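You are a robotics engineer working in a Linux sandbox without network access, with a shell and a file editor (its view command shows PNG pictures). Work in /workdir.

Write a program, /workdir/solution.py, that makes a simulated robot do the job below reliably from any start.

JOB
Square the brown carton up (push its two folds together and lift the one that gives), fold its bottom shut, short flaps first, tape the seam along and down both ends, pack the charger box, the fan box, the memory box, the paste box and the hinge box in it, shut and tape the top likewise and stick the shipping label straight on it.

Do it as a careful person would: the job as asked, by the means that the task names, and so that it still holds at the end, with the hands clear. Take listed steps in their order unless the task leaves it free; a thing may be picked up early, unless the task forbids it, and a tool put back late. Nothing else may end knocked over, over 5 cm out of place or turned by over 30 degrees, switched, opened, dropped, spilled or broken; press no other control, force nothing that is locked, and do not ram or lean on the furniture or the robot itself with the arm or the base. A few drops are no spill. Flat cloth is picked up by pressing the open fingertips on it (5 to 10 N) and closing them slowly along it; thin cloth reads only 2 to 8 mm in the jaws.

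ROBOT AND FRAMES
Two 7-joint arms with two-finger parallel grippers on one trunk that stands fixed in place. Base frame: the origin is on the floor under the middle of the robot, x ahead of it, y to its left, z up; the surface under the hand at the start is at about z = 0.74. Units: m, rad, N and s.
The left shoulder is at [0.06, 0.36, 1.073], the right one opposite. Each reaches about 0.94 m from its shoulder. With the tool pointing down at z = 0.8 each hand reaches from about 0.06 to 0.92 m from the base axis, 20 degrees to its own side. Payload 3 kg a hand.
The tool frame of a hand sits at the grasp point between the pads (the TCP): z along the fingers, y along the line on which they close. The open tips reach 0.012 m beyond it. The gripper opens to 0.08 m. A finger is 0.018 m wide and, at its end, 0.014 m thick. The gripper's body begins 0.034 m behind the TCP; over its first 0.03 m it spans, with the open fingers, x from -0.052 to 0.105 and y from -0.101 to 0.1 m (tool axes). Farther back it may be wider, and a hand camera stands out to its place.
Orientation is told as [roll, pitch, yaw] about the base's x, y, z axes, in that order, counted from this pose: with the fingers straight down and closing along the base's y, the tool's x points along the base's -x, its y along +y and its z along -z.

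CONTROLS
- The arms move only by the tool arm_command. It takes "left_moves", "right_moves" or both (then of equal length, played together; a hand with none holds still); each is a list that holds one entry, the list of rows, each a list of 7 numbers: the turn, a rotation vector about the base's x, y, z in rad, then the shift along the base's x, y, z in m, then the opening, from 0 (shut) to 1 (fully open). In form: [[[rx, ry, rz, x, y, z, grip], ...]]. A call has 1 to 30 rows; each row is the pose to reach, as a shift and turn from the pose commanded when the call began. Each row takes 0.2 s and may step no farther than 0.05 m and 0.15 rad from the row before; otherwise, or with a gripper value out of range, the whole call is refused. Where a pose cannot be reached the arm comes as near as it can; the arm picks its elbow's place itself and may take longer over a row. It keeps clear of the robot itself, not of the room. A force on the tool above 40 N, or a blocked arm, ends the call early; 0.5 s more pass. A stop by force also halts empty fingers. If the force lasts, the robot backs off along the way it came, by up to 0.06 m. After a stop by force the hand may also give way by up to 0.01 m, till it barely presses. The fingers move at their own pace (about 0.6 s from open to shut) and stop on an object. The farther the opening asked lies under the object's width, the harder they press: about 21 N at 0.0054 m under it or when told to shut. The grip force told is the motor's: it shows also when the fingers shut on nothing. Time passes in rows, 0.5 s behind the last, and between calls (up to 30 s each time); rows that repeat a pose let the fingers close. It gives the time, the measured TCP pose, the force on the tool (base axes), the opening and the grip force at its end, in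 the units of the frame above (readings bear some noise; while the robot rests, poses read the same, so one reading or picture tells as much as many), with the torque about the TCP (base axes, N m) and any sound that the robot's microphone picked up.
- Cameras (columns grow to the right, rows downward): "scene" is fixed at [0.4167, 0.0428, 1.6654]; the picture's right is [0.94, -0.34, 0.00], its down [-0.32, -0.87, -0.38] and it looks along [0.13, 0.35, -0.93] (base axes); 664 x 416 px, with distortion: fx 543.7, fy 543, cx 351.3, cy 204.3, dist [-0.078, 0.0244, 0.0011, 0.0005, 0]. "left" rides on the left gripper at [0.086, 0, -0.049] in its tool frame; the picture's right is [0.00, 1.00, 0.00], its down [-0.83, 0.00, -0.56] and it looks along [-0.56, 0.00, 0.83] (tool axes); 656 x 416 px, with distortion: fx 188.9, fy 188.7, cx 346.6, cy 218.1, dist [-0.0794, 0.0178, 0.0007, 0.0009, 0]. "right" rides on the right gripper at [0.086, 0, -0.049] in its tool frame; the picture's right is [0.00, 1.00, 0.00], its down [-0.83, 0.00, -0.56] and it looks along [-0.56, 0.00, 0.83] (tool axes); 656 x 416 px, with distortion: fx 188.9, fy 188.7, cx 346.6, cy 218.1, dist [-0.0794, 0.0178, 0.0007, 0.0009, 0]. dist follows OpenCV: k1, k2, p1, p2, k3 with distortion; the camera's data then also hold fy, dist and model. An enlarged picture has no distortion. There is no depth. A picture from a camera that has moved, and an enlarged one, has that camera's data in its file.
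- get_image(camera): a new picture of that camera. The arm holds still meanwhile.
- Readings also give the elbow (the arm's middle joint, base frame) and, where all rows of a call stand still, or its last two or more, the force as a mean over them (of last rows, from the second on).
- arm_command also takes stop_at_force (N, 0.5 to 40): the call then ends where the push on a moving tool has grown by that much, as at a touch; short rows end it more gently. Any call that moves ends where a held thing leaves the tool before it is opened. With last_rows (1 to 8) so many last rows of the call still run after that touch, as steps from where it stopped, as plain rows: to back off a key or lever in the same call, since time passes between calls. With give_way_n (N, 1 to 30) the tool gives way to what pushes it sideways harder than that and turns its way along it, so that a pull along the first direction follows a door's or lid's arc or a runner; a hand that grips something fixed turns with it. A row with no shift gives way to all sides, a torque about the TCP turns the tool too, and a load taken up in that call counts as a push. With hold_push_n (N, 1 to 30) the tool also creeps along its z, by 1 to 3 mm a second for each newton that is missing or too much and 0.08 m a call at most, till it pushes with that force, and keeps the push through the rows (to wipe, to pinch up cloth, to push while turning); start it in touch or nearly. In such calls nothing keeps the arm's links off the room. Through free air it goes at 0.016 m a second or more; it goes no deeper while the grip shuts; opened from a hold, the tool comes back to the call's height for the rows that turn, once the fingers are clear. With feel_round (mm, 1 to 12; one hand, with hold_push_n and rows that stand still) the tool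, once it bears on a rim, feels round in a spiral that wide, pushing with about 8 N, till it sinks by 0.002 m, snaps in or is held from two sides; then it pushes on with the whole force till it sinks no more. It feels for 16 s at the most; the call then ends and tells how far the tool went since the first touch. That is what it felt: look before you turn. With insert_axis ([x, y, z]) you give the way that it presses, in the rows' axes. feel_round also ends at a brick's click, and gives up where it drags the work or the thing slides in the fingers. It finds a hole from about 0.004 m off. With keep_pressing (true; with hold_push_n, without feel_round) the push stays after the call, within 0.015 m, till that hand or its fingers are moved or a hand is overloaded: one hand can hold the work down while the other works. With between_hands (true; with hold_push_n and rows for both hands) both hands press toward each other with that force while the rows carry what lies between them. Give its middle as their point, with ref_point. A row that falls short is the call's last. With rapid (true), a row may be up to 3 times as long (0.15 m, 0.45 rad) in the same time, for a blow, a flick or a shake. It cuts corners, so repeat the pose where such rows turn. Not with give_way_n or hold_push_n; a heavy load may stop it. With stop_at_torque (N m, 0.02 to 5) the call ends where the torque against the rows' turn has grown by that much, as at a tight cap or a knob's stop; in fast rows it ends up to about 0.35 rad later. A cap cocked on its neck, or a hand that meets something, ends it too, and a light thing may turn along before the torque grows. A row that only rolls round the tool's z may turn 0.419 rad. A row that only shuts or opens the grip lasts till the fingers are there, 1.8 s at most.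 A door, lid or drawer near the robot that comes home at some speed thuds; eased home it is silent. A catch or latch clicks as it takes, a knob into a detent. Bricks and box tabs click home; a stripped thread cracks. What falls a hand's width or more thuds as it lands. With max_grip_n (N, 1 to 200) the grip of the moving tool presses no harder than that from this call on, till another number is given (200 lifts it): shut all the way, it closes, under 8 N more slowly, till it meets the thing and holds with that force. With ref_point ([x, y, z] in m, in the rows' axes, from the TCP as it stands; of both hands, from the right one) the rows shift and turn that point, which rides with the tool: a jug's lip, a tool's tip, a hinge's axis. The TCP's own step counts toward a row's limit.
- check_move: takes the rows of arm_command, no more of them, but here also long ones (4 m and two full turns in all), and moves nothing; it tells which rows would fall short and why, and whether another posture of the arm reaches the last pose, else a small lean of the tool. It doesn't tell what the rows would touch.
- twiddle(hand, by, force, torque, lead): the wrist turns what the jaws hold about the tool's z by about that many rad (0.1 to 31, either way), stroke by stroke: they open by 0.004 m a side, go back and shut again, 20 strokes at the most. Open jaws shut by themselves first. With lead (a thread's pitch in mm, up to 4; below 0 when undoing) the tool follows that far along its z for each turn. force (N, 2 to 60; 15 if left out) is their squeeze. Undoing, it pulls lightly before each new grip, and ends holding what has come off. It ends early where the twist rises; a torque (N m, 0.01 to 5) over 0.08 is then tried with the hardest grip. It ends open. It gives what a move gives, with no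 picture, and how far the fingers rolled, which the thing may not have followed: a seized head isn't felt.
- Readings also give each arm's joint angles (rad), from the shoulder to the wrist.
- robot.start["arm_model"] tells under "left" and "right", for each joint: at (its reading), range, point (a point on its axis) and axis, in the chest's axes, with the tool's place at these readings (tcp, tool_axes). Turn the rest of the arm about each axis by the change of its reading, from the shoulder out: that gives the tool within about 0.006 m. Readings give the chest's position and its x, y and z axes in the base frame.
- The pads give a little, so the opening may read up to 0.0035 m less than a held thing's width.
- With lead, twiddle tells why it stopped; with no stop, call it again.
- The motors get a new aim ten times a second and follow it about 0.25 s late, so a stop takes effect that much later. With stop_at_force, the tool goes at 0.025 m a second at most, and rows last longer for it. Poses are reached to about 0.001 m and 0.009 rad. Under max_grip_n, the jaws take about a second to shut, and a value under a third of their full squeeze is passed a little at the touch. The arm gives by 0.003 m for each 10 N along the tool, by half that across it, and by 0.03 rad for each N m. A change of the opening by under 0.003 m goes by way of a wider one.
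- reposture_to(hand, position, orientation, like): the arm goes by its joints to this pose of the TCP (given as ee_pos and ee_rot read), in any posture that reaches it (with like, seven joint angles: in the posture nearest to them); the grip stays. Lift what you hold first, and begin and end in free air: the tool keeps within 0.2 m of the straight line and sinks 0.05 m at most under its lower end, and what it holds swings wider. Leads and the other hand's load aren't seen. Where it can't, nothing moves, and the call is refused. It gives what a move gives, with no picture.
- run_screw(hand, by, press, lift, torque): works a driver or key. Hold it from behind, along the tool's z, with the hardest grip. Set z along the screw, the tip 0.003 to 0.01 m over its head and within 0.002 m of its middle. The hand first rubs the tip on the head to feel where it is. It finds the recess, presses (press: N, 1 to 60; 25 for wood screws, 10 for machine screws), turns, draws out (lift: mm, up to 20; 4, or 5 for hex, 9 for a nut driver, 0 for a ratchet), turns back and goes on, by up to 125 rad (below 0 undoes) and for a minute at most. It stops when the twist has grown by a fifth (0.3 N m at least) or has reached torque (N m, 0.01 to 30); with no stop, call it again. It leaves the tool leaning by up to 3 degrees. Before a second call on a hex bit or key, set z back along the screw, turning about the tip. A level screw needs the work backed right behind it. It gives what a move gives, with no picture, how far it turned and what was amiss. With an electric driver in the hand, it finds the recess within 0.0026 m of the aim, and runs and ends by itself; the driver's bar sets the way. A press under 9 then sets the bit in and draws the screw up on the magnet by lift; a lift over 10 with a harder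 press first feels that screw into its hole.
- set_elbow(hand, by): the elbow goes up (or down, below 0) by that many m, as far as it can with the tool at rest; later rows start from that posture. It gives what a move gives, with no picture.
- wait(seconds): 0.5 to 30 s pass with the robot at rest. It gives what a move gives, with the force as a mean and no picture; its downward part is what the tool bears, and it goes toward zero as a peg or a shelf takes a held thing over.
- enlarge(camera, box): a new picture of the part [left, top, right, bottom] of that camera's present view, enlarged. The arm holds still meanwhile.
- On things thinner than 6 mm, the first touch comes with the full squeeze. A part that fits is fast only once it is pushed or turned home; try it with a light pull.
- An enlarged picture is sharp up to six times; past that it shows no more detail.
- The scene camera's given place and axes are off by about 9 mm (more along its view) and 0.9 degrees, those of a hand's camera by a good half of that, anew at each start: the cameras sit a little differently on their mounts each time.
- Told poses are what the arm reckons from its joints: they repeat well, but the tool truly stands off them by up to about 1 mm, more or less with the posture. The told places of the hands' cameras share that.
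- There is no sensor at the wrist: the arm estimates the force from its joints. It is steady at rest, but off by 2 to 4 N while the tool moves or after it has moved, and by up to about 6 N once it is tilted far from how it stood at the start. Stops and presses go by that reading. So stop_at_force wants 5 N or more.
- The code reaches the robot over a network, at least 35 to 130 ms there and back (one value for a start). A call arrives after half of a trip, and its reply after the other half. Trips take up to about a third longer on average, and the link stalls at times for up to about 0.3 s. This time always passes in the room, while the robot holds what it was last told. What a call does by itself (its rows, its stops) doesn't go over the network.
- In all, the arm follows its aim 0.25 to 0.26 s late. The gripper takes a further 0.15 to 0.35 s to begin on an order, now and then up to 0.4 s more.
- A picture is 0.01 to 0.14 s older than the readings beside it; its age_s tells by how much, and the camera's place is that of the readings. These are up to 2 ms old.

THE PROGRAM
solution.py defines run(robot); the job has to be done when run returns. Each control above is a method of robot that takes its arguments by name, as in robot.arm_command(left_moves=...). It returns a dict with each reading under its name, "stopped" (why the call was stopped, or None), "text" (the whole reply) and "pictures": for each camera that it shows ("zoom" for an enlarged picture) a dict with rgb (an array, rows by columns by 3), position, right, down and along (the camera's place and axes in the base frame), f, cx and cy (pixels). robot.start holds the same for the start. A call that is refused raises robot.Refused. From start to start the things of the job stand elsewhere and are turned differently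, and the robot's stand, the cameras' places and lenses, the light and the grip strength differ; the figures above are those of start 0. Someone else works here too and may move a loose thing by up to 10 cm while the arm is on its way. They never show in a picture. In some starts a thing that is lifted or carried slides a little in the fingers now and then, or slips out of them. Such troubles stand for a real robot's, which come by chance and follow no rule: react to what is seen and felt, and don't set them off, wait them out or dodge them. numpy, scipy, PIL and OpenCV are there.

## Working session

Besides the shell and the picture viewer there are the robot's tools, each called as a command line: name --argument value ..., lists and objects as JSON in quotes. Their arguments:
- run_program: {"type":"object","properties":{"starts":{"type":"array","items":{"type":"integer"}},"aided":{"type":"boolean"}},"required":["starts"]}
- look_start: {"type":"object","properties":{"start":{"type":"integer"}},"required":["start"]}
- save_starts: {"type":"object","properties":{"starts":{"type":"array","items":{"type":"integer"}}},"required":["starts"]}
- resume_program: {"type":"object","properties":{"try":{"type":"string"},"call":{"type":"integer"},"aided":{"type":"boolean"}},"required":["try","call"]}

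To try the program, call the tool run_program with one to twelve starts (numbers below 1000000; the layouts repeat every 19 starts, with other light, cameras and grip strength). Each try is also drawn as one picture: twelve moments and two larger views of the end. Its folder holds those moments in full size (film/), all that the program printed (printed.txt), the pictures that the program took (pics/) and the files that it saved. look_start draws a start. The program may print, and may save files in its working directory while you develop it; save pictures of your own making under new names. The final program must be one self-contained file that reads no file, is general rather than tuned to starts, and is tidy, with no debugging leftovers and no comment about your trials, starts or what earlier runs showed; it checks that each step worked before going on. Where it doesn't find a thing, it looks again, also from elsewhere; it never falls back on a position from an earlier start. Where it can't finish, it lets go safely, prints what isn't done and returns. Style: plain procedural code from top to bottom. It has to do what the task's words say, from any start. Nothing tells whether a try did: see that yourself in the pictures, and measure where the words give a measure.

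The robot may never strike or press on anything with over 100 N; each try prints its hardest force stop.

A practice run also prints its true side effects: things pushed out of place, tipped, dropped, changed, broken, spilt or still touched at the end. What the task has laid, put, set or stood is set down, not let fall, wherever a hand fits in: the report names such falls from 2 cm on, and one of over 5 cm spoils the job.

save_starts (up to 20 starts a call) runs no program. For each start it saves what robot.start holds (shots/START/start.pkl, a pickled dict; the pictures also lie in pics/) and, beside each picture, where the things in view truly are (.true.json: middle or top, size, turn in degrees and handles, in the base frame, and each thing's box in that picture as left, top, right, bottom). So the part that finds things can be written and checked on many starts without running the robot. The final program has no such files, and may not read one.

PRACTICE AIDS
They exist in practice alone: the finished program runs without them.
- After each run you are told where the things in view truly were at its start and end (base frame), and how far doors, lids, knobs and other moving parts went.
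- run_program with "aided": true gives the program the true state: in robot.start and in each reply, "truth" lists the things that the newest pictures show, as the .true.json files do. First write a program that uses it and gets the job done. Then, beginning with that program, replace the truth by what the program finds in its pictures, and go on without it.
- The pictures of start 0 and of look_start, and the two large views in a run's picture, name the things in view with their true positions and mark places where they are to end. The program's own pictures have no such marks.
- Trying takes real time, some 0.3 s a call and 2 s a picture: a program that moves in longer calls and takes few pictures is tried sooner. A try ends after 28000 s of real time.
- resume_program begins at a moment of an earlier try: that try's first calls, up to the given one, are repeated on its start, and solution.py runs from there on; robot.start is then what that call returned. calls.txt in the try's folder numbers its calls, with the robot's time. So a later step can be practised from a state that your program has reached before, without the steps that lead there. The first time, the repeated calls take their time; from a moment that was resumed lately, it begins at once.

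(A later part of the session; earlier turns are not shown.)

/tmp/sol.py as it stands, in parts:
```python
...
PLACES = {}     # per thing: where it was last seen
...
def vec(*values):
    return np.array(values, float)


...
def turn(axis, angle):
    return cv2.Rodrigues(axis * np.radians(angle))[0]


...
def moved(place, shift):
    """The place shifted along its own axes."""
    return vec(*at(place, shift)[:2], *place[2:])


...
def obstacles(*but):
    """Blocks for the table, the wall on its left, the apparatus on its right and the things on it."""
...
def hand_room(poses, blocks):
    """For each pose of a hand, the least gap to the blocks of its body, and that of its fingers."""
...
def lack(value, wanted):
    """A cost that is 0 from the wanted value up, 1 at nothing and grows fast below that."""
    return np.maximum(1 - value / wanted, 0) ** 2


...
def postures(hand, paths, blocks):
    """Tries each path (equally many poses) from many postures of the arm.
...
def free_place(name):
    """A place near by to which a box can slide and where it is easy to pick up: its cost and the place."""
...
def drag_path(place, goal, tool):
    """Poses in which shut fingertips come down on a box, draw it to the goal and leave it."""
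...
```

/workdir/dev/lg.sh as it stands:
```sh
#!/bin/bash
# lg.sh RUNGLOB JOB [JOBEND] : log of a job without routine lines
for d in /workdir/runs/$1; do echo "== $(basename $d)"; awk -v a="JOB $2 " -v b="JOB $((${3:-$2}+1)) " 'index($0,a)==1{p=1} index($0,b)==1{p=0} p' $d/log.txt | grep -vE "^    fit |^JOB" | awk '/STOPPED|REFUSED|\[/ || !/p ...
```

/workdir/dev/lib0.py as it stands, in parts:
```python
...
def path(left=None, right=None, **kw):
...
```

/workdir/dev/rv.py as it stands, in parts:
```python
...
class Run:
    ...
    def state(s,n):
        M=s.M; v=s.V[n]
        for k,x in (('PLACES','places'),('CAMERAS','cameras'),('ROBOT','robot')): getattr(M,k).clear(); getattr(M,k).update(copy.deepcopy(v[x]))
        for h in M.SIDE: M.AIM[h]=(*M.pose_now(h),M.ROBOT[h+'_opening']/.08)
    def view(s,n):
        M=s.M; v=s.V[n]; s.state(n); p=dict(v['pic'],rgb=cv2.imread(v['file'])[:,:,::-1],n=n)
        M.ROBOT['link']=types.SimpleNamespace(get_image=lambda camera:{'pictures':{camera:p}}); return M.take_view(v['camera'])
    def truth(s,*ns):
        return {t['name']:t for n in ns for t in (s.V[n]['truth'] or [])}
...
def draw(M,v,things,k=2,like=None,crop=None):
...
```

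```bash
cd /workdir && W=120 N=400 dev/lg.sh '056_start40' 7 | head -12 | cut -c1-150; cat > /tmp/a.py <<'E'
import sys; sys.path.insert(0,'/workdir/dev')
from rv import *
r=Run('056_start40'); M=r.M
for n in range(216,234):
    if n in r.V: print(n,r.V[n]['where'],r.V[n]['file'][-14:],(r.truth(n).get('charger box') or {}).get('centre'))
r.state(227); print(M.PLACES['table'],M.PLACES['feeder'],M.PLACES['leaflet'],M.free_place('charger'))
E
python3 /tmp/a.py
```

```text
== 056_start40
    locate True top (0.4344,0.1075,89.5,-0.4,-47.5,-48.6,-43.9,-43.0) ERR(0,1) 0.5 btf=-42 ftf=-42 ltf=-48 lw=89 rtf=-48
    locate True charger (0.7214,0.4605,0.2) ERR(-1,1) 0.2  
    plan_pick [20, '', (0, -4, 0.012)] 
    plan_pick [20, '', (0, -4, 0.012)] 
    plan_pick [np.float64(4.543797493200352), 'left', (210, 32, 0.012)] 
    plan_pick [20, '', (0, -4, 0.012)] 
    plan_pick [np.float64(1.7526627253759297), 'left', (210, 20, 0.012)] 
    plan_pick [20, '', (0, -4, 0.012)] 
    plan_pick [np.float64(1.4491188492695974), 'left', (210, 20, 0.012)] 
    plan_pick [np.float64(1.7627730152558458), 'left', (210, 32, 0.012)] 
    plan_pick [20, '', (0, -4, 0.012)] 
216  /248_scene.png [0.722, 0.459, 0.755]
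220 take_view:2<look:4<find:4 s/252_left.png [0.722, 0.459, 0.755]
221 take_view:2<look:4<find:4 /253_right.png [0.722, 0.459, 0.755]
227 take_view:2<look_closely:3<drag_free:13 s/259_left.png [0.722, 0.459, 0.755]
232 take_view:2<look:4<find:4 s/265_left.png [0.639, 0.5, 0.755]
233 take_view:2<look:4<find:4 /266_right.png [0.639, 0.5, 0.755]
[0.7  0.14 0.  ] [  0.486   0.436 -25.408   0.075] [0.828 0.218 0.62 ] (np.float64(1.2139709118465931), array([0.691, 0.409, 0.209, 0.09 , 0.048, 0.03 ]))
```

```bash
cd /workdir && cat dev/x_moved.py | cut -c1-260; cat > /tmp/a.py <<'E'
import sys; sys.path.insert(0,'/workdir/dev')
from rv import *
import itertools,time
r=Run('056_start40'); M=r.M
n=[n for n in r.V if 'let_go' in r.V[n]['where']][0]
r.state(n); place=M.PLACES['charger']; print(place); later,goal=M.free_place('charger'); print(later,goal)
turns=list(itertools.product(range(0,360,20),(-28,-14,0,14,28,42),(-20,0,20),(-.3,0,.3),(-.25,0,.25)))
t=time.time()
paths=[M.drag_path(M.moved(place,(a*.09,b*.048,0)),M.moved(goal,(a*.09,b*.048,0)),M.turn(M.Z,y)@M.turn(M.Y,ti)@M.turn(M.X,ro)@M.DOWN) for y,ti,ro,a,b in turns]
bl=M.obstacles('charger')
rooms=np.array([M.hand_room(p,bl) for p in paths]).min(2); print(time.time()-t)
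c=16*M.lack(rooms,(.02,.008)).sum(1)
T=np.array(turns)
for lab,m in (('all',c>-1),('noroll',T[:,2]==0),('centre',(T[:,3]==0)&(T[:,4]==0)),('plain',(T[:,2:]==0).all(1))):
    for i in np.flatnonzero(m)[np.argsort(c[m])[:3]]: print(lab,turns[i],rooms[i]*1000,c[i].round(1),M.postures('left',[paths[i][::3]],bl)[0].min().round(1))
E
python3 /tmp/a.py
```

```text
"""how well can moved boxes be picked? x_moved.py layouts n"""
import sys; sys.path.insert(0,'/workdir/dev')
import dry2, numpy as np, itertools, time
from multiprocessing import Pool
def setup(L):
    M=dry2.load(); R=dry2.Fake(M,L,False)
    M.ROBOT.update(R.start,link=R,sounds='')
    for h in M.SIDE: M.model_arm(h,R.start); M.AIM[h]=(*M.pose_now(h),1.)
    M.PLACES.update(dry2.truth_places(M,L)); del M.PLACES['flat']; M.take_view=lambda *a:None
    M.look(*M.LOOKS[0]); M.PLACES['top']=M.vec(*M.spot(.12 if L in(5,12,16) else .085,-.03,90),0,-48,-48,-43,-43)
    return M,R
def cases(M,L,n):
    P=dict(M.PLACES); rng=np.random.default_rng(L); names=list(M.PACKING)
    for k in range(n):
        i=k%5; name=names[i]; M.PLACES.clear(); M.PLACES.update({a:b for a,b in P.items() if a not in names[:i]})
        for _ in range(200):
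            a=rng.uniform(0,360); p=P[name]+(*(rng.uniform(.05,.1)*M.vec(M.cos(a),M.sin(a))),rng.uniform(-15,15),0,0,0)
            g=np.linspace(-.5,.5,5); pts=M.at(p,[(x*p[3],y*p[4],z) for x in g for y in g for z in (.01,.06,.1,.15) ])
            hi=M.obstacles(name,'table','leaflet')
            if M.clearance(pts,0,hi)>.01 and M.clearance(pts[::4],0,M.obstacles(name,'table'))>.01 and abs(p[1]-M.PLACES['table'][1])<.37: break
        M.PLACES[name]=p; yield name
def plain(M):
    for n in list(M.PACKING): yield n; del M.PLACES[n]
def one(L):
    M,R=setup(L); out=[]; N=int(sys.argv[2])
    for name in (cases(M,L,N) if N else plain(M)):
        p=M.PLACES[name]; o='%d %s (%.3f,%.3f,%d)'%(L,name,*(p[:2]-M.spot(0,0)[:2]),M.wrap(p[2],180)); t=time.time()
        cost,hand,grip=M.plan_pick(name,p); o+=' %.1f %s%s'%(cost,hand[:1],grip); bl=M.obstacles(name)
        if hand: b,f=M.hand_room(M.box_path(p,grip,*np.linspace(0,.22,12)),bl); o+=' b%.0f f%.0f'%(b.min()*1000,f.min()*1000)
        if cost>M.ROOMY:
            g=M.free_place(name)[1]; turns=list(itertools.product(range(0,360,20),(-28,-14,0,14,28,42))); paths=[M.drag_path(p,g,M.turn(M.Z,a)@M.turn(M.Y,b)@M.DOWN) for a,b in turns]
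            c,h,i=M.roomiest(name,paths,[.03*abs(b) for a,b in turns]); b,f=M.hand_room(paths[i],bl)
            o+=' DRAG %s -> %.1f; %.1f %s%s b%.0f f%.0f cpu %.0f'%(((g-p)[:2]*1000).round(),M.plan_pick(name,g)[0],c,h[:1] or 'NONE',turns[i],b.min()*1000,f.min()*1000,time.time()-t)
        out.append((cost>(M.ROOMY if N else 2.2),o))
    return out
if __name__=='__main__':
    with Pool(2) as P: r=sum(P.map(one,[int(x) for x in sys.argv[1].split(',')],1),[])
    print('\n'.join(o for b,o in r if b)); print(sum(b for b,o in r),'of',len(r))
[  0.639   0.506 175.577   0.09    0.048   0.03 ]
2.1799152785487435 [  0.639   0.416 175.577   0.09    0.048   0.03 ]
11.456089496612549
all (60, -28, 20, -0.3, 0.25) [20.391 30.405] 0.0 0.7
all (80, -28, 20, -0.3, 0.25) [20.39  30.405] 0.0 0.8
all (320, 42, 20, -0.3, 0.25) [19.853 30.322] 0.0 0.8
noroll (120, -28, 0, -0.3, 0.25) [ 6.784 28.674] 7.0 2.9
noroll (300, 42, 0, -0.3, 0.25) [ 4.187 28.865] 10.0 0.7
noroll (100, -14, 0, -0.3, 0.25) [-0.061 27.938] 16.1 0.8
centre (60, -28, 20, 0, 0) [12.715 19.756] 2.1 0.7
centre (80, -28, 20, 0, 0) [ 6.344 21.295] 7.5 0.8
centre (240, 42, -20, 0, 0) [-0.308 21.703] 16.5 2.0
plain (100, -28, 0, 0, 0) [-5.526 19.888] 26.1 3.2
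plain (80, -28, 0, 0, 0) [-5.526 19.888] 26.1 4.9
plain (120, -28, 0, 0, 0) [-7.262 17.516] 29.7 3.0
```

```bash
cd /workdir && cat dev/sol/55_tape.py; W=210 N=34 dev/lg.sh '056_start44' 3
```

```text
# ---------------------------------------------------------------- the tape gun

# The grip and the tool's axes in the gun's frame, for the gun with its side plate down (0) and up (180).
# The handle's end lies against the hand, so the gun cannot droop.
GUN_HOLDS = {0: (vec(-0.04, -0.017, 0.003), turn(Y, -19) @ DOWN),
             180: (vec(-0.085, -0.017, -0.003), turn(X, 180) @ turn(Y, -22) @ turn(Z, 180) @ DOWN)}


def gun_grip(hand, place, height, opening, speed=0.2):
    """A hand that high over its grip on the gun that lies at a place."""
    (point, tool), lying = GUN_HOLDS[place[3]], turn(X, place[3])
    return placed(place, {hand: (lying @ point + (GUN_WIDTH / 2 + height) * Z, lying @ tool, opening), "speed": speed})[0]


def gun_lift(hand, place, opening):
    return [gun_grip(hand, place, height, opening, speed) for height, speed in ((0.02, 0.04), (0.12, 0.1), (0.26, 0.2))]


def take_gun(hand):
    place = PLACES["gun"]
    prepare(*gun_lift(hand, place, 0.6)[::-1], but=["gun"])
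    follow(gun_grip(hand, place, 0.12, 0.6))
    seen, quality = fit([take_view(hand)], {"gun": place})["gun"]
    require(quality >= SEEN and distance(place, seen) < 0.008 and abs(place[2] - seen[2]) < 4, "the gun has moved")
    place = (place + seen) / 2
    follow(gun_grip(hand, place, 0.03, 0.6, 0.1))
    follow(gun_grip(hand, place, 0, 0.6, 0.025), stop_at_force=12)
    set_grip(0, hand)
    require(holds(hand, GUN_HANDLE), "the jaws miss the gun's handle")
    LIFTED.setdefault("gun", place)
    follow(*gun_lift(hand, place, 0))
    require(holds(hand, GUN_HANDLE), "the gun slipped out of the fingers")


def lay_gun(hand):
    """Lays the gun where it was first taken from."""
    place = LIFTED["gun"]
    descent = [dict(step, speed=0.15) for step in gun_lift(hand, place, 0)[::-1]]
    prepare(*descent, but=["gun"])
    follow(*descent)
    follow(gun_grip(hand, place, 0.002, 0, 0.012), gun_grip(hand, place, -0.018, 0, 0.005), stop_at_force=8)
    set_grip(0.6, hand)
    PLACES["gun"] = LIFTED.pop("gun")
    follow(*gun_lift(hand, place, 0.6))


def turn_gun_over():
    """Passes a gun that fell on its other side from hand to hand, nose down, and lays it back in its place."""
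    def holding(hand, back, opening):
        (point, tool), hanging = GUN_HOLDS[180 * (hand == giver)], axes(SIDE[taker] * Y, -Z)
        return {hand: (vec(0.48, 0, 1.2) + hanging @ (point - back * tool[:, 2]), hanging @ tool, opening), "speed": 0.05}

    fetch = [step["left"] for step in gun_lift("left", PLACES["gun"], 0.6)]
    giver, taker = sorted(SIDE, key=lambda hand: postures(hand, [fetch], obstacles())[0].min())
    park(taker)
    take_gun(giver)
    prepare({**holding(giver, 0, 0), **holding(taker, 0.14, 0.8)}, holding(taker, 0, 0.8), holding(giver, 0.14, 0.8))
    follow(holding(taker, 0, 0.8), stop_at_force=12)
    set_grip(0, taker)
    require(holds(taker, GUN_HANDLE), "the second hand misses the gun's handle")
    set_grip(0.8, giver)
    follow(holding(giver, 0.14, 0.8))
    park(giver)
    lay_gun(taker)


# ---------------------------------------------------------------- taping

def seam_end(end, side):
    """The far (1) or near (-1) end of the seam."""
    return vec(side * (INNER[0] / 2 + CARD), 0, HINGE[end]["long"] + CARD / 2)


def rolling(point, normal, lean, force, speed=0.04, slide=0):
    """A step that presses the roller on a point of a face, with the handle raised by lean toward the robot.

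    Slide is how far the gun sits forward in the jaws; give is how far the arm yields to the force.
    """
    (grip, tool), gun = GUN_HOLDS[0], axes(-Y, vec(cos(lean), 0, -sin(lean)))
    arm = gun @ (grip - GUN_ROLLER - slide * X)
    lever = np.cross(Y, arm)
    give = force * (0.0004 * normal + 0.03 * lever * (lever @ normal))
    return {"right": (point + ROLLER * normal - give + arm, gun @ tool, 0), "speed": speed, "give": give}


def dab_steps(end, side, depth, force):
    """Steps that roll along an end wall to a depth and press there briefly."""
    return [rolling(seam_end(end, side) - depth * Z, side * X, DAB_LEAN[side], press, speed)
            for press, speed in ((2, 0.03), (force, 0.2), (force, 0.2), (2, 0.2))]


def tape_steps(end, slide=0):
    """Steps that hold the flaps shut, go to the far wall, over its edge, along the seam and away from the near wall.

    The roller passes the edges without pressing, lest it catch.
    """
    far, near, backward = seam_end(end, 1), seam_end(end, -1), turn(Z, 180) @ DOWN

    def holding(x, lean, opening):
        return [{"left": fingertip(vec(x, 0, far[2] + height), Z, turn(Y, -lean) @ backward, opening), "speed": speed}
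                for height, speed in ((0.06, 0.2), (0.012, 0.08), (-0.005, 0.012))]

    def aside(x, y, height):
        return {"left": (vec(x, y, far[2] + height), turn(Y, 130 * y - 5) @ backward, 0.55)}

    approach = [aside(-0.04, 0.06, 0.14), *holding(-0.085, 20, 0.55), rolling(far + (0.035, 0, 0.06), X, 90, 0, 0.2),
                rolling(far + (0.015, 0, -DABS[0]), X, 90, 0, 0.2)]
    over = [rolling(far + (0.008, 0, 0.012), Z, 90, 0), rolling(far + (-0.012, 0, 0.012), Z, 88, 0)]
    along = [rolling(far - 0.012 * X, Z, 88, 9, 0.015, slide), rolling(far - 0.05 * X, Z, 88, 11, 0.04, slide),
             {"left": shifted(approach[3]["left"], vec(-0.005, 0.02, 0.025))}, aside(-0.06, 0.12, 0.07), aside(0, 0.2, 0.09),
             *[rolling(far - (0.05 + 0.167 * k) * X, Z, 88 - 52 * k, 11 - 2 * k, 0.05, slide) for k in np.arange(1, 7) / 6],
             aside(0.06, 0.2, 0.09), *holding(0.07, -10, 0.75),
             rolling(near + (-0.005, 0, 0.004), -X, 32, 0, 0.04, slide), rolling(near + (-0.005, 0, -DABS[1]), -X, 28, 0, 0.04, slide)]
    away = [rolling(near + (-0.015, 0, -DABS[0]), -X, 36, 0), rolling(near + (-0.015, 0, 0.08), -X, 45, 0, 0.12)]
    return approach, over, along, away


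def stick_on_wall(end, side, shift):
    """Presses the tape on an end wall at each depth, ever harder till it is heard to run."""
    place = moved(PLACES[end], shift)
    for depth, force in itertools.product(DABS[::side], (7, 10, 13, 17)):
        if (end, side, depth) not in TAPED:
            heard("rip")
            follow(*placed(place, *dab_steps(end, side, depth - shift[2], force)))
            if heard("rip"):
                TAPED.add((end, side, depth))
    require(any((end, side, depth) in TAPED for depth in DABS), "the tape does not take on an end wall")


def feel_slide(end):
    """Presses the roller on the seam; tells from the arm's yielding how far the gun sits forward in the jaws."""
    slide, (grip, hold) = 0, GUN_HOLDS[0]
    for _ in range(TRIES + 1):
        (step,) = placed(PLACES[end], tape_steps(end, slide)[2][0])
        follow(step)
        position, tool = pose_now("right")
        lag = position - AIM["right"][0] + (tool - AIM["right"][1]) @ hold.T @ (GUN_ROLLER - grip)
        slide += lag[2] - step["give"][2]
        if lag[2] > step["give"][2] / 2:
            return slide
    raise Trouble("the roller does not meet the seam")


def run_tape(end):
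    """Lays one strip up the far wall, along the seam and down the near wall, and breaks it off."""
    place = PLACES[end]
    approach, over, _, away = tape_steps(end)
    follow(*placed(place, *approach))
    stick_on_wall(end, 1, 0 * X)
    follow(*placed(place, *over))
    slide = feel_slide(end)
    along = placed(place, *tape_steps(end, slide)[2])
    for stretch, steps in (("start", along[:2]), ("rest", along[2:])):
        require(ROBOT["right_opening"] < GUN_HANDLE + 0.0015, "the gun has turned in the jaws")
        follow(*steps)
        require(heard("rip") or (end, stretch) in TAPED, "the tape does not run along the seam")
        TAPED.add((end, stretch))
    stick_on_wall(end, -1, -slide * turn(Y, DAB_LEAN[-1])[:, 0])
    follow(*placed(place, *away))


def tape_shut(end):
    if not locate("gun", find(end)):
        find("gun")
    if PLACES["gun"][3]:
        turn_gun_over()
        locate("gun", find(end))
    place = PLACES[end]
    steps = placed(place, *sum(tape_steps(end), []))
    prepare(steps[0])
    take_gun("right")
    home = dict(gun_lift("right", LIFTED["gun"], 0)[-1], speed=0.15)
    try:
        if (end, -1, DABS[0]) not in TAPED:
            prepare({**steps[0], "right": AIM["right"]}, *steps, home, but=["gun"])
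            run_tape(end)
    finally:
        outward = turn(Z, place[2])[:, 0] * np.sign(AIM["right"][0][0] - place[0])
        rise = max(TABLE + HINGE[end]["long"] + 0.24 - AIM["right"][0][2], 0)
        follow({"right": shifted(AIM["right"], rise * (Z + 0.2 * outward)), "speed": 0.08},
               {"left": shifted(AIM["left"], 0.08 * Z)}, {"left": shifted(AIM["left"], vec(0, 0.12, 0.15))})
        if holds("right", GUN_HANDLE):
            follow(home)
            lay_gun("right")
    PLACES[end] = vec(*place[:4], 90, 90, 90, 90)
    require(flaps_show(find(end), end, "long", AJAR) < 0.5, "the tape does not hold the flaps")
== 056_start44
    locate True bottom (0.4940,0.1370,14.2,2.1,84.1,84.3,59.3,53.4) ERR(81,45) -27.8 (old) bbf=53 bw=91 fbf=53 ftf=1 lbf=90 lw=89 rbf=88 rw=89 
    locate True gun (0.5510,-0.1597,10.2,0.0) ERR(-1,1) 0.2 (old)  
#82 t254 rp tape_shut:8 l q(0.4,-0.3,-0.0,2.5,0.0,1.0,-2.5) dq0.01
#84 t258 rp take_gun:2<tape_shut:9 r q(0.4,-0.3,0.0,2.6,-0.1,0.5,0.3) dq0.03
#86 t261 mv take_gun:3 |r F(0,0,-1) o47.8
#88 t262 mv take_gun:7 |r F(1,1,-1) o47.8
#89 t264 mv take_gun:8 |r F(0,1,0) o47.8
#90 t266 mv take_gun:9 |r F(1,-1,0) o22.0
#91 t269 mv take_gun:12 |r F(0,0,-5) o21.5
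#92 t271 rp tape_shut:13 r q(0.5,-0.3,-0.1,2.6,-0.2,0.5,0.3) dq0.06
#94 t278 mv run_tape:4 |l e(1,-2,5) F(1,1,13) o43.2 |r e(0,-1,0) F(0,-3,-4) o21.7
#95 t279 mv run_tape:4 |l e(1,-2,5) F(3,2,13) o43.5 |r F(0,-2,-4) o21.7
#96 t281 mv stick_on_wall:6 |r F(0,-3,-4) o21.7
#97 t282 mv stick_on_wall:6 |r e(-10,-2,2) F(0,-2,-1) o0.0 STOPPED stopped in row 4 (right hand): the held thing left the tool; the commanded pose is now the measured one [heard: thud]
#98 t286 mv tape_shut:18 |l e(0,-2,5) F(0,2,-1) o44.0 |r e(-1,0,0) F(0,-2,1) o0.0
TROUBLE follow<follow<stick_on_wall<run_tape stopped in row 4 (right hand): the held thing left the tool; the commanded pose is now the measured one
#102 t288 wait let_go:2 |l e(1,-2,5) F(0,2,-1) o44.0 |r e(-1,0,0) F(0,-2,0) o0.0
#103 t289 mv let_go:8 |l F(0,2,0) o60.0
#104 t290 mv let_go:9 |l F(1,0,-1) o60.0
#105 t291 mv let_go:8 |r F(0,-2,0) o16.0
#106 t292 mv let_go:9 |r F(0,-2,0) o16.0
    locate True bottom (0.4949,0.1368,14.7,2.5,84.9,84.6,58.1,52.1) ERR(-3,1) 0.7 bbf=53 bw=92 fbf=53 ftf=0 lbf=90 lw=88 rbf=88 rw=88 
    locate True gun (0.7240,0.2938,282.5,0.0) ERR(66,94) -13.5 (old)  
#112 t304 rp tape_shut:8 l q(0.4,-0.3,-0.0,2.5,0.0,1.0,-2.5) dq0.02
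#114 t309 rp take_gun:2<tape_shut:9 r q(0.4,-0.2,0.3,2.4,-0.1,1.0,-2.1) dq0.02
#115 t311 rp take_gun:2<tape_shut:9 r q(0.3,-0.2,0.5,2.5,-0.3,0.9,-3.0) dq0.03
#116 t312 rp take_gun:2<tape_shut:9 r q(0.3,-0.2,0.6,2.6,-0.5,0.9,-3.6) dq0.06
#117 t314 rp take_gun:2<tape_shut:9 r q(0.4,-0.0,0.7,2.5,-0.6,0.9,-3.6) dq0.09
#118 t315 rp take_gun:2<tape_shut:9 r q(0.5,0.6,0.9,1.8,-0.9,1.2,-3.6) dq0.01
  REFUSED reposture_to right take_gun:2<tape_shut:9 it found no way there; nothing moved
#119 t318 rp take_gun:2<tape_shut:9 r q(0.8,1.0,0.8,1.3,-1.2,1.4,-3.6) dq0.04
  REFUSED reposture_to right take_gun:2<tape_shut:9 it found no way there; nothing moved
#120 t320 rp take_gun:2<tape_shut:9 r q(0.9,1.2,0.8,1.0,-1.3,1.6,-3.6) dq0.01
  REFUSED reposture_to right take_gun:2<tape_shut:9 it found no way there; nothing moved
```

```bash
cd /workdir && cat > /tmp/a.py <<'E'
import sys; sys.path.insert(0,'/workdir/dev')
from rv import *
r=Run('056_start44'); M=r.M
last=None
for n,v in r.V.items():
    t=r.truth(n).get('red tape gun')
    if n>90 and t and (t['centre'],t['yaw'])!=last: print(n,v['file'][-14:],t['centre'],t['yaw'],t['tilt']); last=(t['centre'],t['yaw'])
print([(v['n'],v['file'][-14:]) for v in r.D['views'] if 'let_go' in v['where'] and v['camera']=='scene'])
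E
python3 /tmp/a.py; W=150 N=400 dev/lg.sh '056_start44' 3 | grep -E "STOPPED|locate.*gun|TROUBLE" | cut -c1-150
```

```text
[(99, '/121_scene.png'), (125, '/157_scene.png'), (154, '/196_scene.png'), (183, '/235_scene.png'), (211, '/269_scene.png'), (238, '/301_scene.png')]
    locate True gun (0.5510,-0.1597,10.2,0.0) ERR(-1,1) 0.2 (old)  
#97 t282 mv stick_on_wall:6 |r e(-10,-2,2) F(0,-2,-1) o0.0 STOPPED stopped in row 4 (right hand): the held thing left the tool; the commanded pose is 
TROUBLE follow<follow<stick_on_wall<run_tape stopped in row 4 (right hand): the held thing left the tool; the commanded pose is now the measured one
    locate True gun (0.7240,0.2938,282.5,0.0) ERR(66,94) -13.5 (old)  
TROUBLE require<prepare<take_gun an arm finds no way to its next pose
    locate True gun (0.7243,0.2931,282.7,0.0) ERR(66,93) -13.3 (old)  
TROUBLE require<prepare<take_gun an arm finds no way to its next pose
    locate True gun (0.7238,0.2940,282.6,0.0) ERR(66,94) -13.4 (old)  
TROUBLE require<prepare<take_gun an arm finds no way to its next pose
    locate True gun (0.7235,0.2944,282.5,0.0) ERR(66,94) -13.5 (old)  
#210 t467 rp take_gun:2<tape_shut:9 r q(0.9,1.4,0.9,0.8,-1.1,1.7,-3.5) dq0.68 STOPPED stopped (right hand): the force on the tool passed its limit at 
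TROUBLE require<travel<travel<travel<prepare<take_gun stopped (right hand): the force on the tool passed its limit at 49 N (the readings are from afte
    locate True gun (0.7242,0.2940,282.6,0.0) ERR(66,94) -13.4 (old)  
#237 t509 rp take_gun:2<tape_shut:9 r q(0.9,1.4,0.8,0.8,-1.1,1.7,-3.5) dq0.10 STOPPED stopped (right hand): the force on the tool passed its limit at 
TROUBLE require<travel<travel<travel<travel<travel<prepare<take_gun stopped (right hand): the force on the tool passed its limit at 40 N (the readings
```

View /workdir/runs/056_start44/film.png

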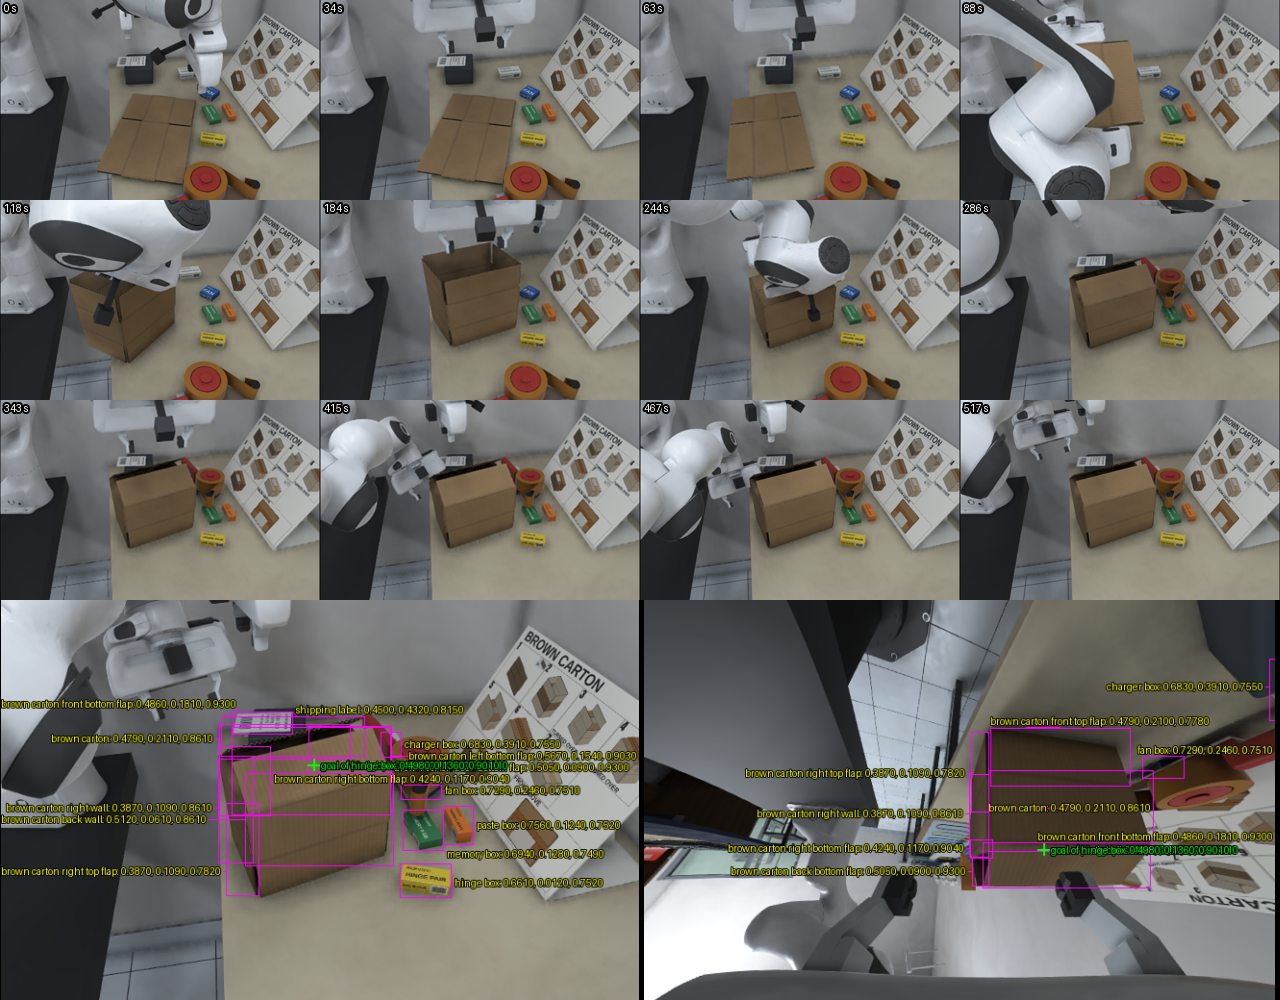

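```bash
cd /workdir && grep -l "" runs/0[345]*/log.txt | wc -l; grep -E "^#.*(left the tool|thud)" runs/*/log.txt | sed -e 's/runs.//' -e 's/.log.txt//' -e 's/STOPPED stopped//' -e 's/; the commanded.*one//' | cut -c1-190; cat dev/sol/40_vision.py dev/sol/45_find.py
```

```text
62
033_start9:#172 t438 mv let_go:7 |r e(1,-0,-1) F(-0,0,-0) o80.0 [heard: thud, thud]
034_start9:#90 t235 mv take_gun:9 |r e(-1,0,-2) F(2,-1,1) o0.0  in row 9 (right hand): the held thing left the tool
037_start11:#90 t237 mv take_gun:10 |r e(-0,0,-1) F(1,0,2) o0.0  in row 15 (right hand): the held thing left the tool [heard: thud]
037_start11:#94 t238 mv let_go:7 |l e(0,0,0) F(-0,1,0) o79.9  in row 1 (right hand): the held thing left the tool
047_start17:#218 t488 mv pick:20 |l e(-1,0,2) F(0,1,-1) o0.0  in row 7 (left hand): the held thing left the tool
047_start9:#241 t529 mv pick:20 |l e(0,-0,-2) F(-0,-0,-0) o0.0  in row 7 (left hand): the held thing left the tool
049_start11:#201 t405 mv run_tape:4 |l e(39,68,130) F(0,0,1) o43.9 |r e(-134,-350,-118) F(0,1,4) o0.0  in row 1 (right hand): the held thing left the tool
050_start19:#401 t879 mv take_label:9 |l e(-0,0,-0) F(-2,0,5) o0.0 [heard: thud]
050_start21:#324 t727 mv pick:21 |l e(1,-1,-208) F(3,-1,-1) o0.0  in row 3 (left hand): the held thing left the tool
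050_start25:#91 t253 mv take_gun:12 |r e(0,-1,-159) F(2,1,1) o0.0  in row 9 (right hand): the held thing left the tool
052_start21:#91 t257 mv take_gun:12 |r e(-0,-1,-168) F(-1,-1,0) o0.0  in row 8 (right hand): the held thing left the tool
054_start21:#367 t798 rp prepare:14<put_in:6<pack:16 l q(0.5,0.2,-0.0,1.9,-0.1,1.1,-0.5) dq1.02  (left hand): the held thing left the tool [heard: thud]
055_start33:#91 t254 mv take_gun:12 |r e(-1,-0,-49) F(-1,-1,2) o0.0  in row 12 (right hand): the held thing left the tool
056_start44:#97 t282 mv stick_on_wall:6 |r e(-10,-2,2) F(0,-2,-1) o0.0  in row 4 (right hand): the held thing left the tool [heard: thud]


# ---------------------------------------------------------------- seeing

# Bounds of log(red / green), log(green / blue) and log(brightness), each less the table's.
COLOURS = {
    "table": ((-0.06, -0.065, -9), (0.075, 0.12, 9)),
    "flat": ((0.075, 0.0, -9), (0.27, 0.36, 9)),
    "bottom": ((0.075, 0.0, -9), (0.5, 0.8, 9)),
    "top": ((0.075, 0.0, -9), (0.5, 0.8, 9)),
    "gun": ((0.23, -9, -9), (9, 9, 9)),
    "label": ((-0.12, -0.22, -0.5), (0.02, -0.065, 9)),
    "leaflet": ((-0.12, -0.22, -0.7), (0.02, -0.055, 9)),
    "charger": ((-0.13, -0.23, -1.0), (0.03, -0.06, 9)),
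    "memory": ((-9, -0.14, -9), (-0.12, 9, 9)),
    "fan": ((-9, -9, -9), (-0.06, -0.25, 9)),
    "hinge": ((-0.08, 0.33, -9), (0.2, 9, 9)),
    "paste": ((0.26, 0.06, -9), (0.7, 9, 9)),
}


def project(view, points, mount=None):
    """Pixels of points in a view, allowing for the error of the camera's mount."""
    mount = CAMERAS[view["hand"]]["mount"] if mount is None else mount
    seen = ((points - view["position"]) @ view["axes"] - mount[:3]) @ turn(mount[3:], 1)
    depth = np.maximum(seen[..., 2], 1e-3)
    x, y = np.clip(seen[..., 0] / depth, -3, 3), np.clip(seen[..., 1] / depth, -3, 3)
    k1, k2, p1, p2, k3 = view["dist"]
    r = x * x + y * y
    scale = 1 + r * (k1 + r * (k2 + r * k3))
    return np.stack([view["cx"] + view["f"] * (x * scale + 2 * p1 * x * y + p2 * (r + 2 * x * x)),
                     view["cy"] + view["fy"] * (y * scale + 2 * p2 * x * y + p1 * (r + 2 * y * y))], -1)


def sample(image, pixels):
    flat = pixels.reshape(-1, pixels.shape[-2], 2).astype(np.float32)
    return cv2.remap(image, flat, None, cv2.INTER_LINEAR).reshape(pixels.shape[:-1] + image.shape[2:])


def table_grid(middle, reach, cell, height=0.0):
    steps = np.arange(-round(reach / cell), round(reach / cell) + 1) * cell
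    return vec(middle[0], middle[1], TABLE + height) + steps[:, None, None] * X + steps[None, :, None] * Y


def paint(view, parts):
    """The mask of the pixels that the parts cover."""
    mask = np.zeros(view["rgb"].shape[:2], np.uint8)
    for part in parts:
        cv2.fillConvexPoly(mask, cv2.convexHull(np.round(16 * project(view, part)).astype(np.int32)), 1, shift=4)
    return mask


def take_view(hand):
    """A picture of a hand's camera, with its colours relative to the table's and without the robot's parts."""
    view = dict(ROBOT["link"].get_image(camera=hand)["pictures"][hand], hand=hand)
    view["axes"] = np.column_stack([view["right"], view["down"], view["along"]])
    view.setdefault("dist", np.zeros(5))
    view.setdefault("fy", view["f"])
    view["rgb"] = cv2.GaussianBlur(np.asarray(view["rgb"], np.float32), (0, 0), 0.7)
    camera = CAMERAS.setdefault(hand, {"mount": np.zeros(6)})

    parts = []
    for name in SIDE:
        position, tool = pose_now(name)
        gap = ROBOT[name + "_opening"] / 2
        fingers = [block((0, side * (gap + out), z), size) for side in (1, -1) for out, z, size in
                   ((0.007, 0.001, (0.023, 0.02, 0.028)), (0.02, -0.026, (0.024, 0.03, 0.026)))]
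        parts += [position + finger @ tool.T for finger in fingers]
        if name != hand:
            for ball, radius in zip(arm_balls(name, joints_now(name))[0], ARMS[name]["radius"]):
                if (ball - view["position"]) @ view["axes"][:, 2] > 2 * radius:
                    parts.append(block(ball, 1.8 * radius))
    view["free"] = 1 - paint(view, parts).astype(np.float32)
    view["free"][-45:] = 0

    logs = np.log(view["rgb"] + 8)
    colour = np.dstack([logs[..., :2] - logs[..., 1:], logs.mean(2)])
    if "table" not in camera:
        camera["table"] = table_colour(view, colour)
    view["colour"] = colour - camera["table"]
    return view


def table_colour(view, colour):
    """The commonest colour on the table that is a little yellower than the room's greys."""
    def commonest(colours):
        counts, *edges = np.histogram2d(*colours[:, :2].T, bins=100, range=[(-0.5, 0.5)] * 2)
        peak = np.unravel_index(cv2.GaussianBlur(counts, (0, 0), 1.5).argmax(), counts.shape)
        middle = [edge[i] + 0.005 for edge, i in zip(edges, peak)]
        return np.median(colours[np.abs(colours[:, :2] - middle).max(1) < 0.03], axis=0)

    grey = commonest(colour[-25:].reshape(-1, 3))
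    pixels = project(view, table_grid(view["position"] + 0.3 * X, 0.35, 0.005))
    colours = sample(colour, pixels)[sample(view["free"], pixels) > 0.9]
    return commonest(colours[(np.abs(colours - grey - (0.06, 0.16, 0)) < (0.07, 0.08, 9)).all(1)])


def likeness(view, name):
    """Per pixel: 1 where it has the thing's colour, -1 where not, 0 where the robot hides it."""
    if name not in view:
        low, high = COLOURS[name]
        depth = np.minimum(view["colour"] - low, high - view["colour"]).min(2)
        view[name] = (np.clip(depth / 0.035, -1, 1) * view["free"]).astype(np.float32)
    return view[name]


def lookalikes(name):
    """The parts of other things that have a box's colour."""
    if name not in BOXES:
        return []
    return [*shape("gun", PLACES["gun"]), *shape("label", PLACES["label"]),
            at(PLACES["leaflet"], leaflet_part(LEAFLET[1]))]


def search(views, name, guess, reach, yaws):
    """The place near a guess where the thing's outline best covers its colour, and only that."""
    corners = np.vstack(shape(name, guess))
    radius = np.linalg.norm(corners[:, :2] - guess[:2], axis=1).max() + np.ptp(corners[:, 2])
    cell = 0.003 if radius < 0.1 else 0.006
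    height = corners[:, 2].mean() - TABLE
    grid = table_grid(guess, reach + radius + 0.03, cell, height)
    patch = table_grid(guess, radius + 0.03, cell, height)
    scores = 0
    for view in views:
        plan = sample(np.where(paint(view, lookalikes(name)), -1, likeness(view, name)), project(view, grid))
        pixels = project(view, patch)
        matches = []
        for yaw in yaws:
            inside = sample(paint(view, shape(name, vec(*guess[:2], yaw, *guess[3:]))), pixels)
            rim = cv2.dilate(inside, np.ones((7, 7), np.uint8)) - inside
            stencil = inside / max(inside.sum(), 1) - rim / max(rim.sum(), 1)
            matches.append(cv2.matchTemplate(plan, stencil.astype(np.float32), cv2.TM_CCORR))
        scores = scores + np.array(matches)
    spots = grid[len(patch) // 2:-(len(patch) // 2), len(patch) // 2:-(len(patch) // 2), :2]
    scores[:, (np.abs(spots - PLACES["table"][:2]) > vec(*TABLE_SIZE) / 2 + (0, 0.1 * (name in LIFTED))).any(2)] = -np.inf
    k, i, j = np.unravel_index(scores.argmax(), scores.shape)
    return vec(*spots[i, j], yaws[k], *guess[3:])


def match_outline(view, name, parts, span):
    """Pairs points of the parts' outline with edges of the thing's colour up to span pixels away.

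    Gives each point's weights on the corners, its outward normal, its edge's pixel and the edge's strength.
    """
    count, first = sum(map(len, parts)), 0
    weights, normals = [], []
    for part in parts:
        pixels = project(view, part).astype(np.float32)
        hull = cv2.convexHull(pixels, returnPoints=False)[:, 0]
        for a, b in zip(hull, np.roll(hull, -1)):
            along = pixels[b] - pixels[a]
            n = int(min(np.hypot(*along) / 3, 16))
            for share in (np.arange(n) + 0.5) / max(n, 1):
                weights.append(np.bincount([first + a, first + b], [1 - share, share], count))
                normals.append(vec(along[1], -along[0]) / np.hypot(*along))
        first += len(part)
    weights, normals = np.reshape(weights, (-1, count)), np.reshape(normals, (-1, 2))
    if not len(weights):
        return weights, normals, normals, np.zeros(0)
    pixels = project(view, weights @ np.vstack(parts))
    offsets = np.arange(-span - 2, span + 2.1, 0.5)
    lines = pixels[:, None] + offsets[:, None] * normals[:, None]
    like, rgb = sample(likeness(view, name), lines), sample(view["rgb"], lines)
    drop = np.maximum(like[:, :-8] + like[:, 2:-6] - like[:, 6:-2] - like[:, 8:], 0) / 4
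    edge = drop * np.linalg.norm(rgb[:, 5:-3] - rgb[:, 3:-5], axis=2)
    offsets = offsets[4:-4]
    best = offsets[(drop * (1 - 0.3 * np.abs(offsets) / span)).argmax(1)]
    edge = edge ** 2 * (np.abs(offsets - best[:, None]) <= 2) + 1e-9
    found = pixels + normals * (edge @ offsets / edge.sum(1))[:, None]
    outer = sample(paint(view, parts), pixels + 2.5 * normals) == 0
    keep = outer & (sample(view["free"], lines).min(1) > 0.9)
    return weights[keep], normals[keep], found[keep], drop.max(1)[keep]


def fit(views, guesses, calibrate=False, outline=shape):
    """Fits the things' outlines to the views, with the cameras' mounts if asked.

    Gives, per thing, its place and the share of its outline that lies on an edge of its colour.
    """
    state = dict(guesses, **{hand: camera["mount"] for hand, camera in CAMERAS.items()})
    spread = {name: vec(0.03, 0.03, 15, *((3, 8, 8, 8, 8) if name in HINGE else 0 * place[3:]))
              for name, place in guesses.items()}
    spread.update({hand: calibrate * vec(0.005, 0.005, 0.005, 0.5, 0.5, 0.5) for hand in CAMERAS})
    start, scale = np.concatenate(list(state.values())), np.concatenate([spread[key] for key in state])
    cuts = np.cumsum([len(value) for value in state.values()])[:-1]

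    def unpack(change):
        values = start.copy()
        values[scale > 0] += change * scale[scale > 0]
        return dict(zip(state, np.split(values, cuts)))

    def misses(change):
        now = unpack(change)
        corners = {name: np.vstack(outline(name, now[name])) for name in guesses}
        return [np.sum((project(view, weights @ corners[name], now[view["hand"]]) - found) * normals, axis=1)
                for view, name, weights, normals, found, _ in pairs]

    change = np.zeros(np.count_nonzero(scale))
    for span in (12, 8, 4, 3):
        now = unpack(change)
        pairs = [(view, name, *match_outline(view, name, outline(name, now[name]), span))
                 for view in views for name in guesses]
        strong = np.concatenate([pair[-1] for pair in pairs]) > 0.3
        soft = span / 5
        change = least_squares(lambda c: np.r_[soft * np.arcsinh(np.concatenate(misses(c))[strong] / soft), c], change,
                               method="lm", max_nfev=8 * (len(change) + 1)).x
    hits = strong & (np.abs(np.concatenate(misses(change))) < 2)
    owner = np.concatenate([[pair[1]] * len(pair[-1]) for pair in pairs])
    now = unpack(change)
    for hand, camera in CAMERAS.items():
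        camera["mount"] = now[hand]
    return {name: (now[name], hits[owner == name].sum() / max(np.sum(owner == name), 20)) for name in guesses}


def shows(views, name, parts, behind=()):
    """The share of the parts' pixels that have the thing's colour, leaving out those that others cover."""
    votes = np.concatenate([likeness(view, name)[(paint(view, parts) > paint(view, behind)) & (view["free"] > 0)]
                            for view in views])
    return np.sum(votes > 0) / max(len(votes), 20)


# ---------------------------------------------------------------- finding

# Poses to look from: distance from the table's near edge, height, yaw and lean.
LOOKS = ((0.13, 0.4, 90, 0), (0.1, 0.37, 0, 15), (0.22, 0.33, 30, 30), (0.27, 0.38, 160, 0))
SEEN = 0.38     # the least share of a thing's outline that has to show


def look(ahead, height, yaw, lean):
    """Views of both hands' cameras from above the table."""
    x, y, _ = spot(ahead, -0.04)
    prepare(both(lambda side: look_pose(side, min(x, 0.64), y + 0.2 * side, height, yaw, lean)))
    return [take_view(hand) for hand in SIDE]


def yaws_of(name, yaw):
    return np.arange(0, 180, 10) if name in BOXES else yaw + np.arange(-40, 41, 5)


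def ways_to_lie(name):
    """A thing's last place on each side that it may have fallen on."""
    if name == "gun":
        return [vec(*PLACES[name][:2], yaw, roll) for yaw in range(0, 360, 90) for roll in (0, 180)]
    return [vec(*PLACES[name][:3], *np.take(BOXES[name], order)) for order in ((0, 1, 2), (0, 2, 1), (1, 2, 0))]


def locate(name, views, reach=0.12):
    """Updates the place of a thing that is within reach of where it was, or fell; tells whether it was seen."""
    lasts, reach = (ways_to_lie(name), 0.45) if name in LIFTED else ([PLACES[name]], reach)
    guesses = [PLACES[name]] + [search(views, name, last, reach, yaws_of(name, last[2])) for last in lasts]
    place, quality = max((fit(views, {name: guess})[name] for guess in guesses), key=lambda result: result[1])
    if quality >= SEEN:
        PLACES[name] = place
    return quality >= SEEN


def find(name):
    """Looks for a thing from one side after another; gives the views that show it."""
    views = []
    for pose in LOOKS:
        views += look(*pose)
        if locate(name, views, 0.12 if len(views) == 2 else 0.45):
            return views
    raise Trouble(f"the {name} is not to be seen")


def survey():
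    """Finds the table and all things on it, and with them the errors of the cameras' mounts."""
    PLACES["table"] = vec(0.7, (AIM["left"][0][1] + AIM["right"][0][1]) / 2 - 0.05, 0)
    views = look(*LOOKS[1])
    grid = table_grid(PLACES["table"], 0.65, 0.005)
    plan = sum(sample(likeness(view, "table"), project(view, grid)) for view in views) > 0.5
    rows, columns = np.flatnonzero(plan.sum(1) > 60), np.flatnonzero(plan.sum(0) > 30)
    require(len(rows) and len(columns), "the table is not to be seen")
    corner = grid[rows[0], columns[-1]]
    PLACES["table"] = vec(corner[0] + TABLE_SIZE[0] / 2, corner[1] - TABLE_SIZE[1] / 2, 0)

    for pose in (*LOOKS[2:], LOOKS[0]):
        views += look(*pose)
    PLACES["leaflet"] = search(views, "leaflet", spot(0.45, 0), 0.12, np.arange(-12, 13, 3))
    for name, sizes in {"gun": (0,), "label": FEEDER[2:], "flat": (), **BOXES}.items():
        PLACES[name] = search(views[:4], name, vec(*spot(0.3, 0), *sizes), 0.4, yaws_of(name, 0))
    found = fit(views, {name: PLACES[name] for name in ("label", *BOXES)}, calibrate=True)
    for name in ("gun", "flat", "leaflet"):
        found.update(fit(views, {name: PLACES[name]}))
    PLACES.update({name: place for name, (place, _) in found.items()})
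    for name, (_, quality) in found.items():
        if quality < SEEN and name != "leaflet":
            find(name)
    PLACES["feeder"] = PLACES["label"]
```

```bash
cd /workdir && W=150 N=400 dev/lg.sh '056_start39' 11 | grep -vE "let_go|take_gun|lay_gun| rp " | head -44; python3 - <<'E'
import sys; sys.path.insert(0,'/workdir/dev')
from rv import *
r=Run('056_start39')
print([(v['n'],v['file'][-14:]) for v in r.D['views'] if 'let_go' in v['where']], r.D['views'][-1]['file'])
E
```

```text
== 056_start39
    locate True top (0.4990,0.1194,11.6,-3.9,79.6,80.4,47.0,48.9) ERR(7,-2) -0.4 (old) bbf=90 btf=53 bw=91 fbf=90 ftf=53 ltf=88 lw=89 rbf=90 rtf=89 
    locate True gun (0.5594,-0.1582,9.4,0.0) ERR(5,2) 0.4  
#327 t767 mv run_tape:4 |l e(0,-1,5) F(-1,0,14) o42.5 |r F(-4,2,-4) o21.8
#328 t769 mv run_tape:4 |l e(0,-1,5) F(-1,0,15) o42.5 |r F(-3,1,-4) o21.8
#329 t770 mv stick_on_wall:6 |r F(-2,0,-4) o22.1 [heard: rip]
#330 t773 mv stick_on_wall:6 |r F(-2,1,-3) o22.1 [heard: rip]
#331 t775 mv run_tape:6 |r e(0,0,1) F(-3,1,-4) o22.1
#332 t777 mv feel_slide:5 |r F(-4,0,-4) o22.1
#333 t778 mv feel_slide:5 |r e(0,0,3) F(-3,1,4) o22.1 [heard: rip]
#334 t780 mv run_tape:11 |r e(0,0,5) F(-2,2,7) o21.8 [heard: rip]
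#335 t786 mv run_tape:11 |l F(1,1,0) o43.5 |r e(1,0,3) F(-1,2,7) o22.1 [heard: rip, rip, rip]
#336 t793 mv run_tape:11 |l F(0,-1,-1) o59.5 |r e(0,0,2) F(-3,0,4) o22.1 [heard: rip, rip]
#337 t796 mv run_tape:11 |l e(0,0,5) F(-4,2,12) o59.5 |r e(-1,0,0) F(-4,2,-2) o22.1
#338 t798 mv stick_on_wall:6 |r e(-1,-1,0) F(-7,2,-3) o22.1 [heard: rip]
#339 t800 mv stick_on_wall:6 |r F(-6,1,-3) o22.1 [heard: rip]
#340 t804 mv run_tape:15 |r e(-1,0,1) F(-4,2,-3) o22.1 [heard: snap]
#341 t805 mv tape_shut:18 |l e(-1,0,0) F(0,1,-1) o59.5 |r F(-4,2,-3) o22.1
#342 t809 mv tape_shut:21 |r F(-1,0,-2) o22.1
    locate True top (0.5005,0.1204,11.5,-3.6,78.9,79.1,66.3,68.9) ERR(8,-1) -0.5 (old) bbf=90 btf=90 bw=91 ftf=90 ltf=90 lw=89 rbf=90 rtf=90 rw=89 
    shows top 0.43 
    shows top 0.50 
TROUBLE require the tape does not hold the flaps
    locate True top (0.5004,0.1202,11.5,-3.6,78.1,78.6,63.2,67.2) ERR(8,-1) -0.5 (old) btf=90 bw=91 ftf=90 ltf=90 lw=89 rtf=90 rw=89 
    locate True gun (0.5608,-0.1587,8.7,0.0) ERR(5,2) -0.3  
#375 t858 mv tape_shut:18 |l e(0,0,1) F(0,0,-1) o43.5 |r e(1,0,0) F(0,0,-5) o21.8
#376 t859 mv tape_shut:21 |r e(1,0,0) F(1,0,-3) o21.8
    locate True top (0.5003,0.1203,11.5,-3.5,78.4,79.4,65.8,69.1) ERR(8,-1) -0.5 (old) bbf=90 btf=90 bw=91 ftf=90 ltf=90 lw=89 rtf=90 rw=89 
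    shows top 0.37 
    shows top 0.49 
    END 11 bbf=90 btf=90 bw=91 ftf=90 ltf=90 lw=89 rtf=90 rw=89
[(354, '/392_scene.png'), (355, 's/393_left.png'), (356, '/394_right.png')] /workdir/runs/056_start39/pics/461_scene.png
```

```bash
cd /workdir && grep -A14 "survey" runs/056_start39/log.txt | grep -E "mount|gun|label|memory" | cut -c1-200; python3 - <<'E'
import sys; sys.path.insert(0,'/workdir/dev')
from rv import *
r=Run('056_start39'); M=r.M
ns=[n for n in r.V if 345<n<354]; print(ns)
ims=[]
for n in ns:
    v=r.view(n); p=M.vec(0.5005,0.1204,11.5,-3.6,90,90,53,53)
    ims.append(np.vstack([draw(M,v,[('top',p)],2,None,(600,400)),draw(M,v,[('top',p)],2,'top',(600,400))]))
cv2.imwrite('/tmp/m.png',np.hstack(ims))
E
```

```text
    fit label q57 memory q67 paste q47 charger q66 fan q69 hinge q52 (cpu 6.1)
    fit gun q71 (cpu 0.3)
      gun (0.5538,-0.1634,10.6,0.0) ERR(2,-2) 0.6
      label (0.5209,0.4408,0.4) ERR(-2,1) 0.4
      memory (0.6984,0.1374,90.7) ERR(0,2) -0.3
      left mount (2,-0,1) (0.4,0.5,-0.0) table (0.09,0.14,5.05)
      right mount (8,-5,-2) (-0.1,0.1,0.0) table (0.08,0.17,5.08) (cpu 10.3)
[352, 353]
```

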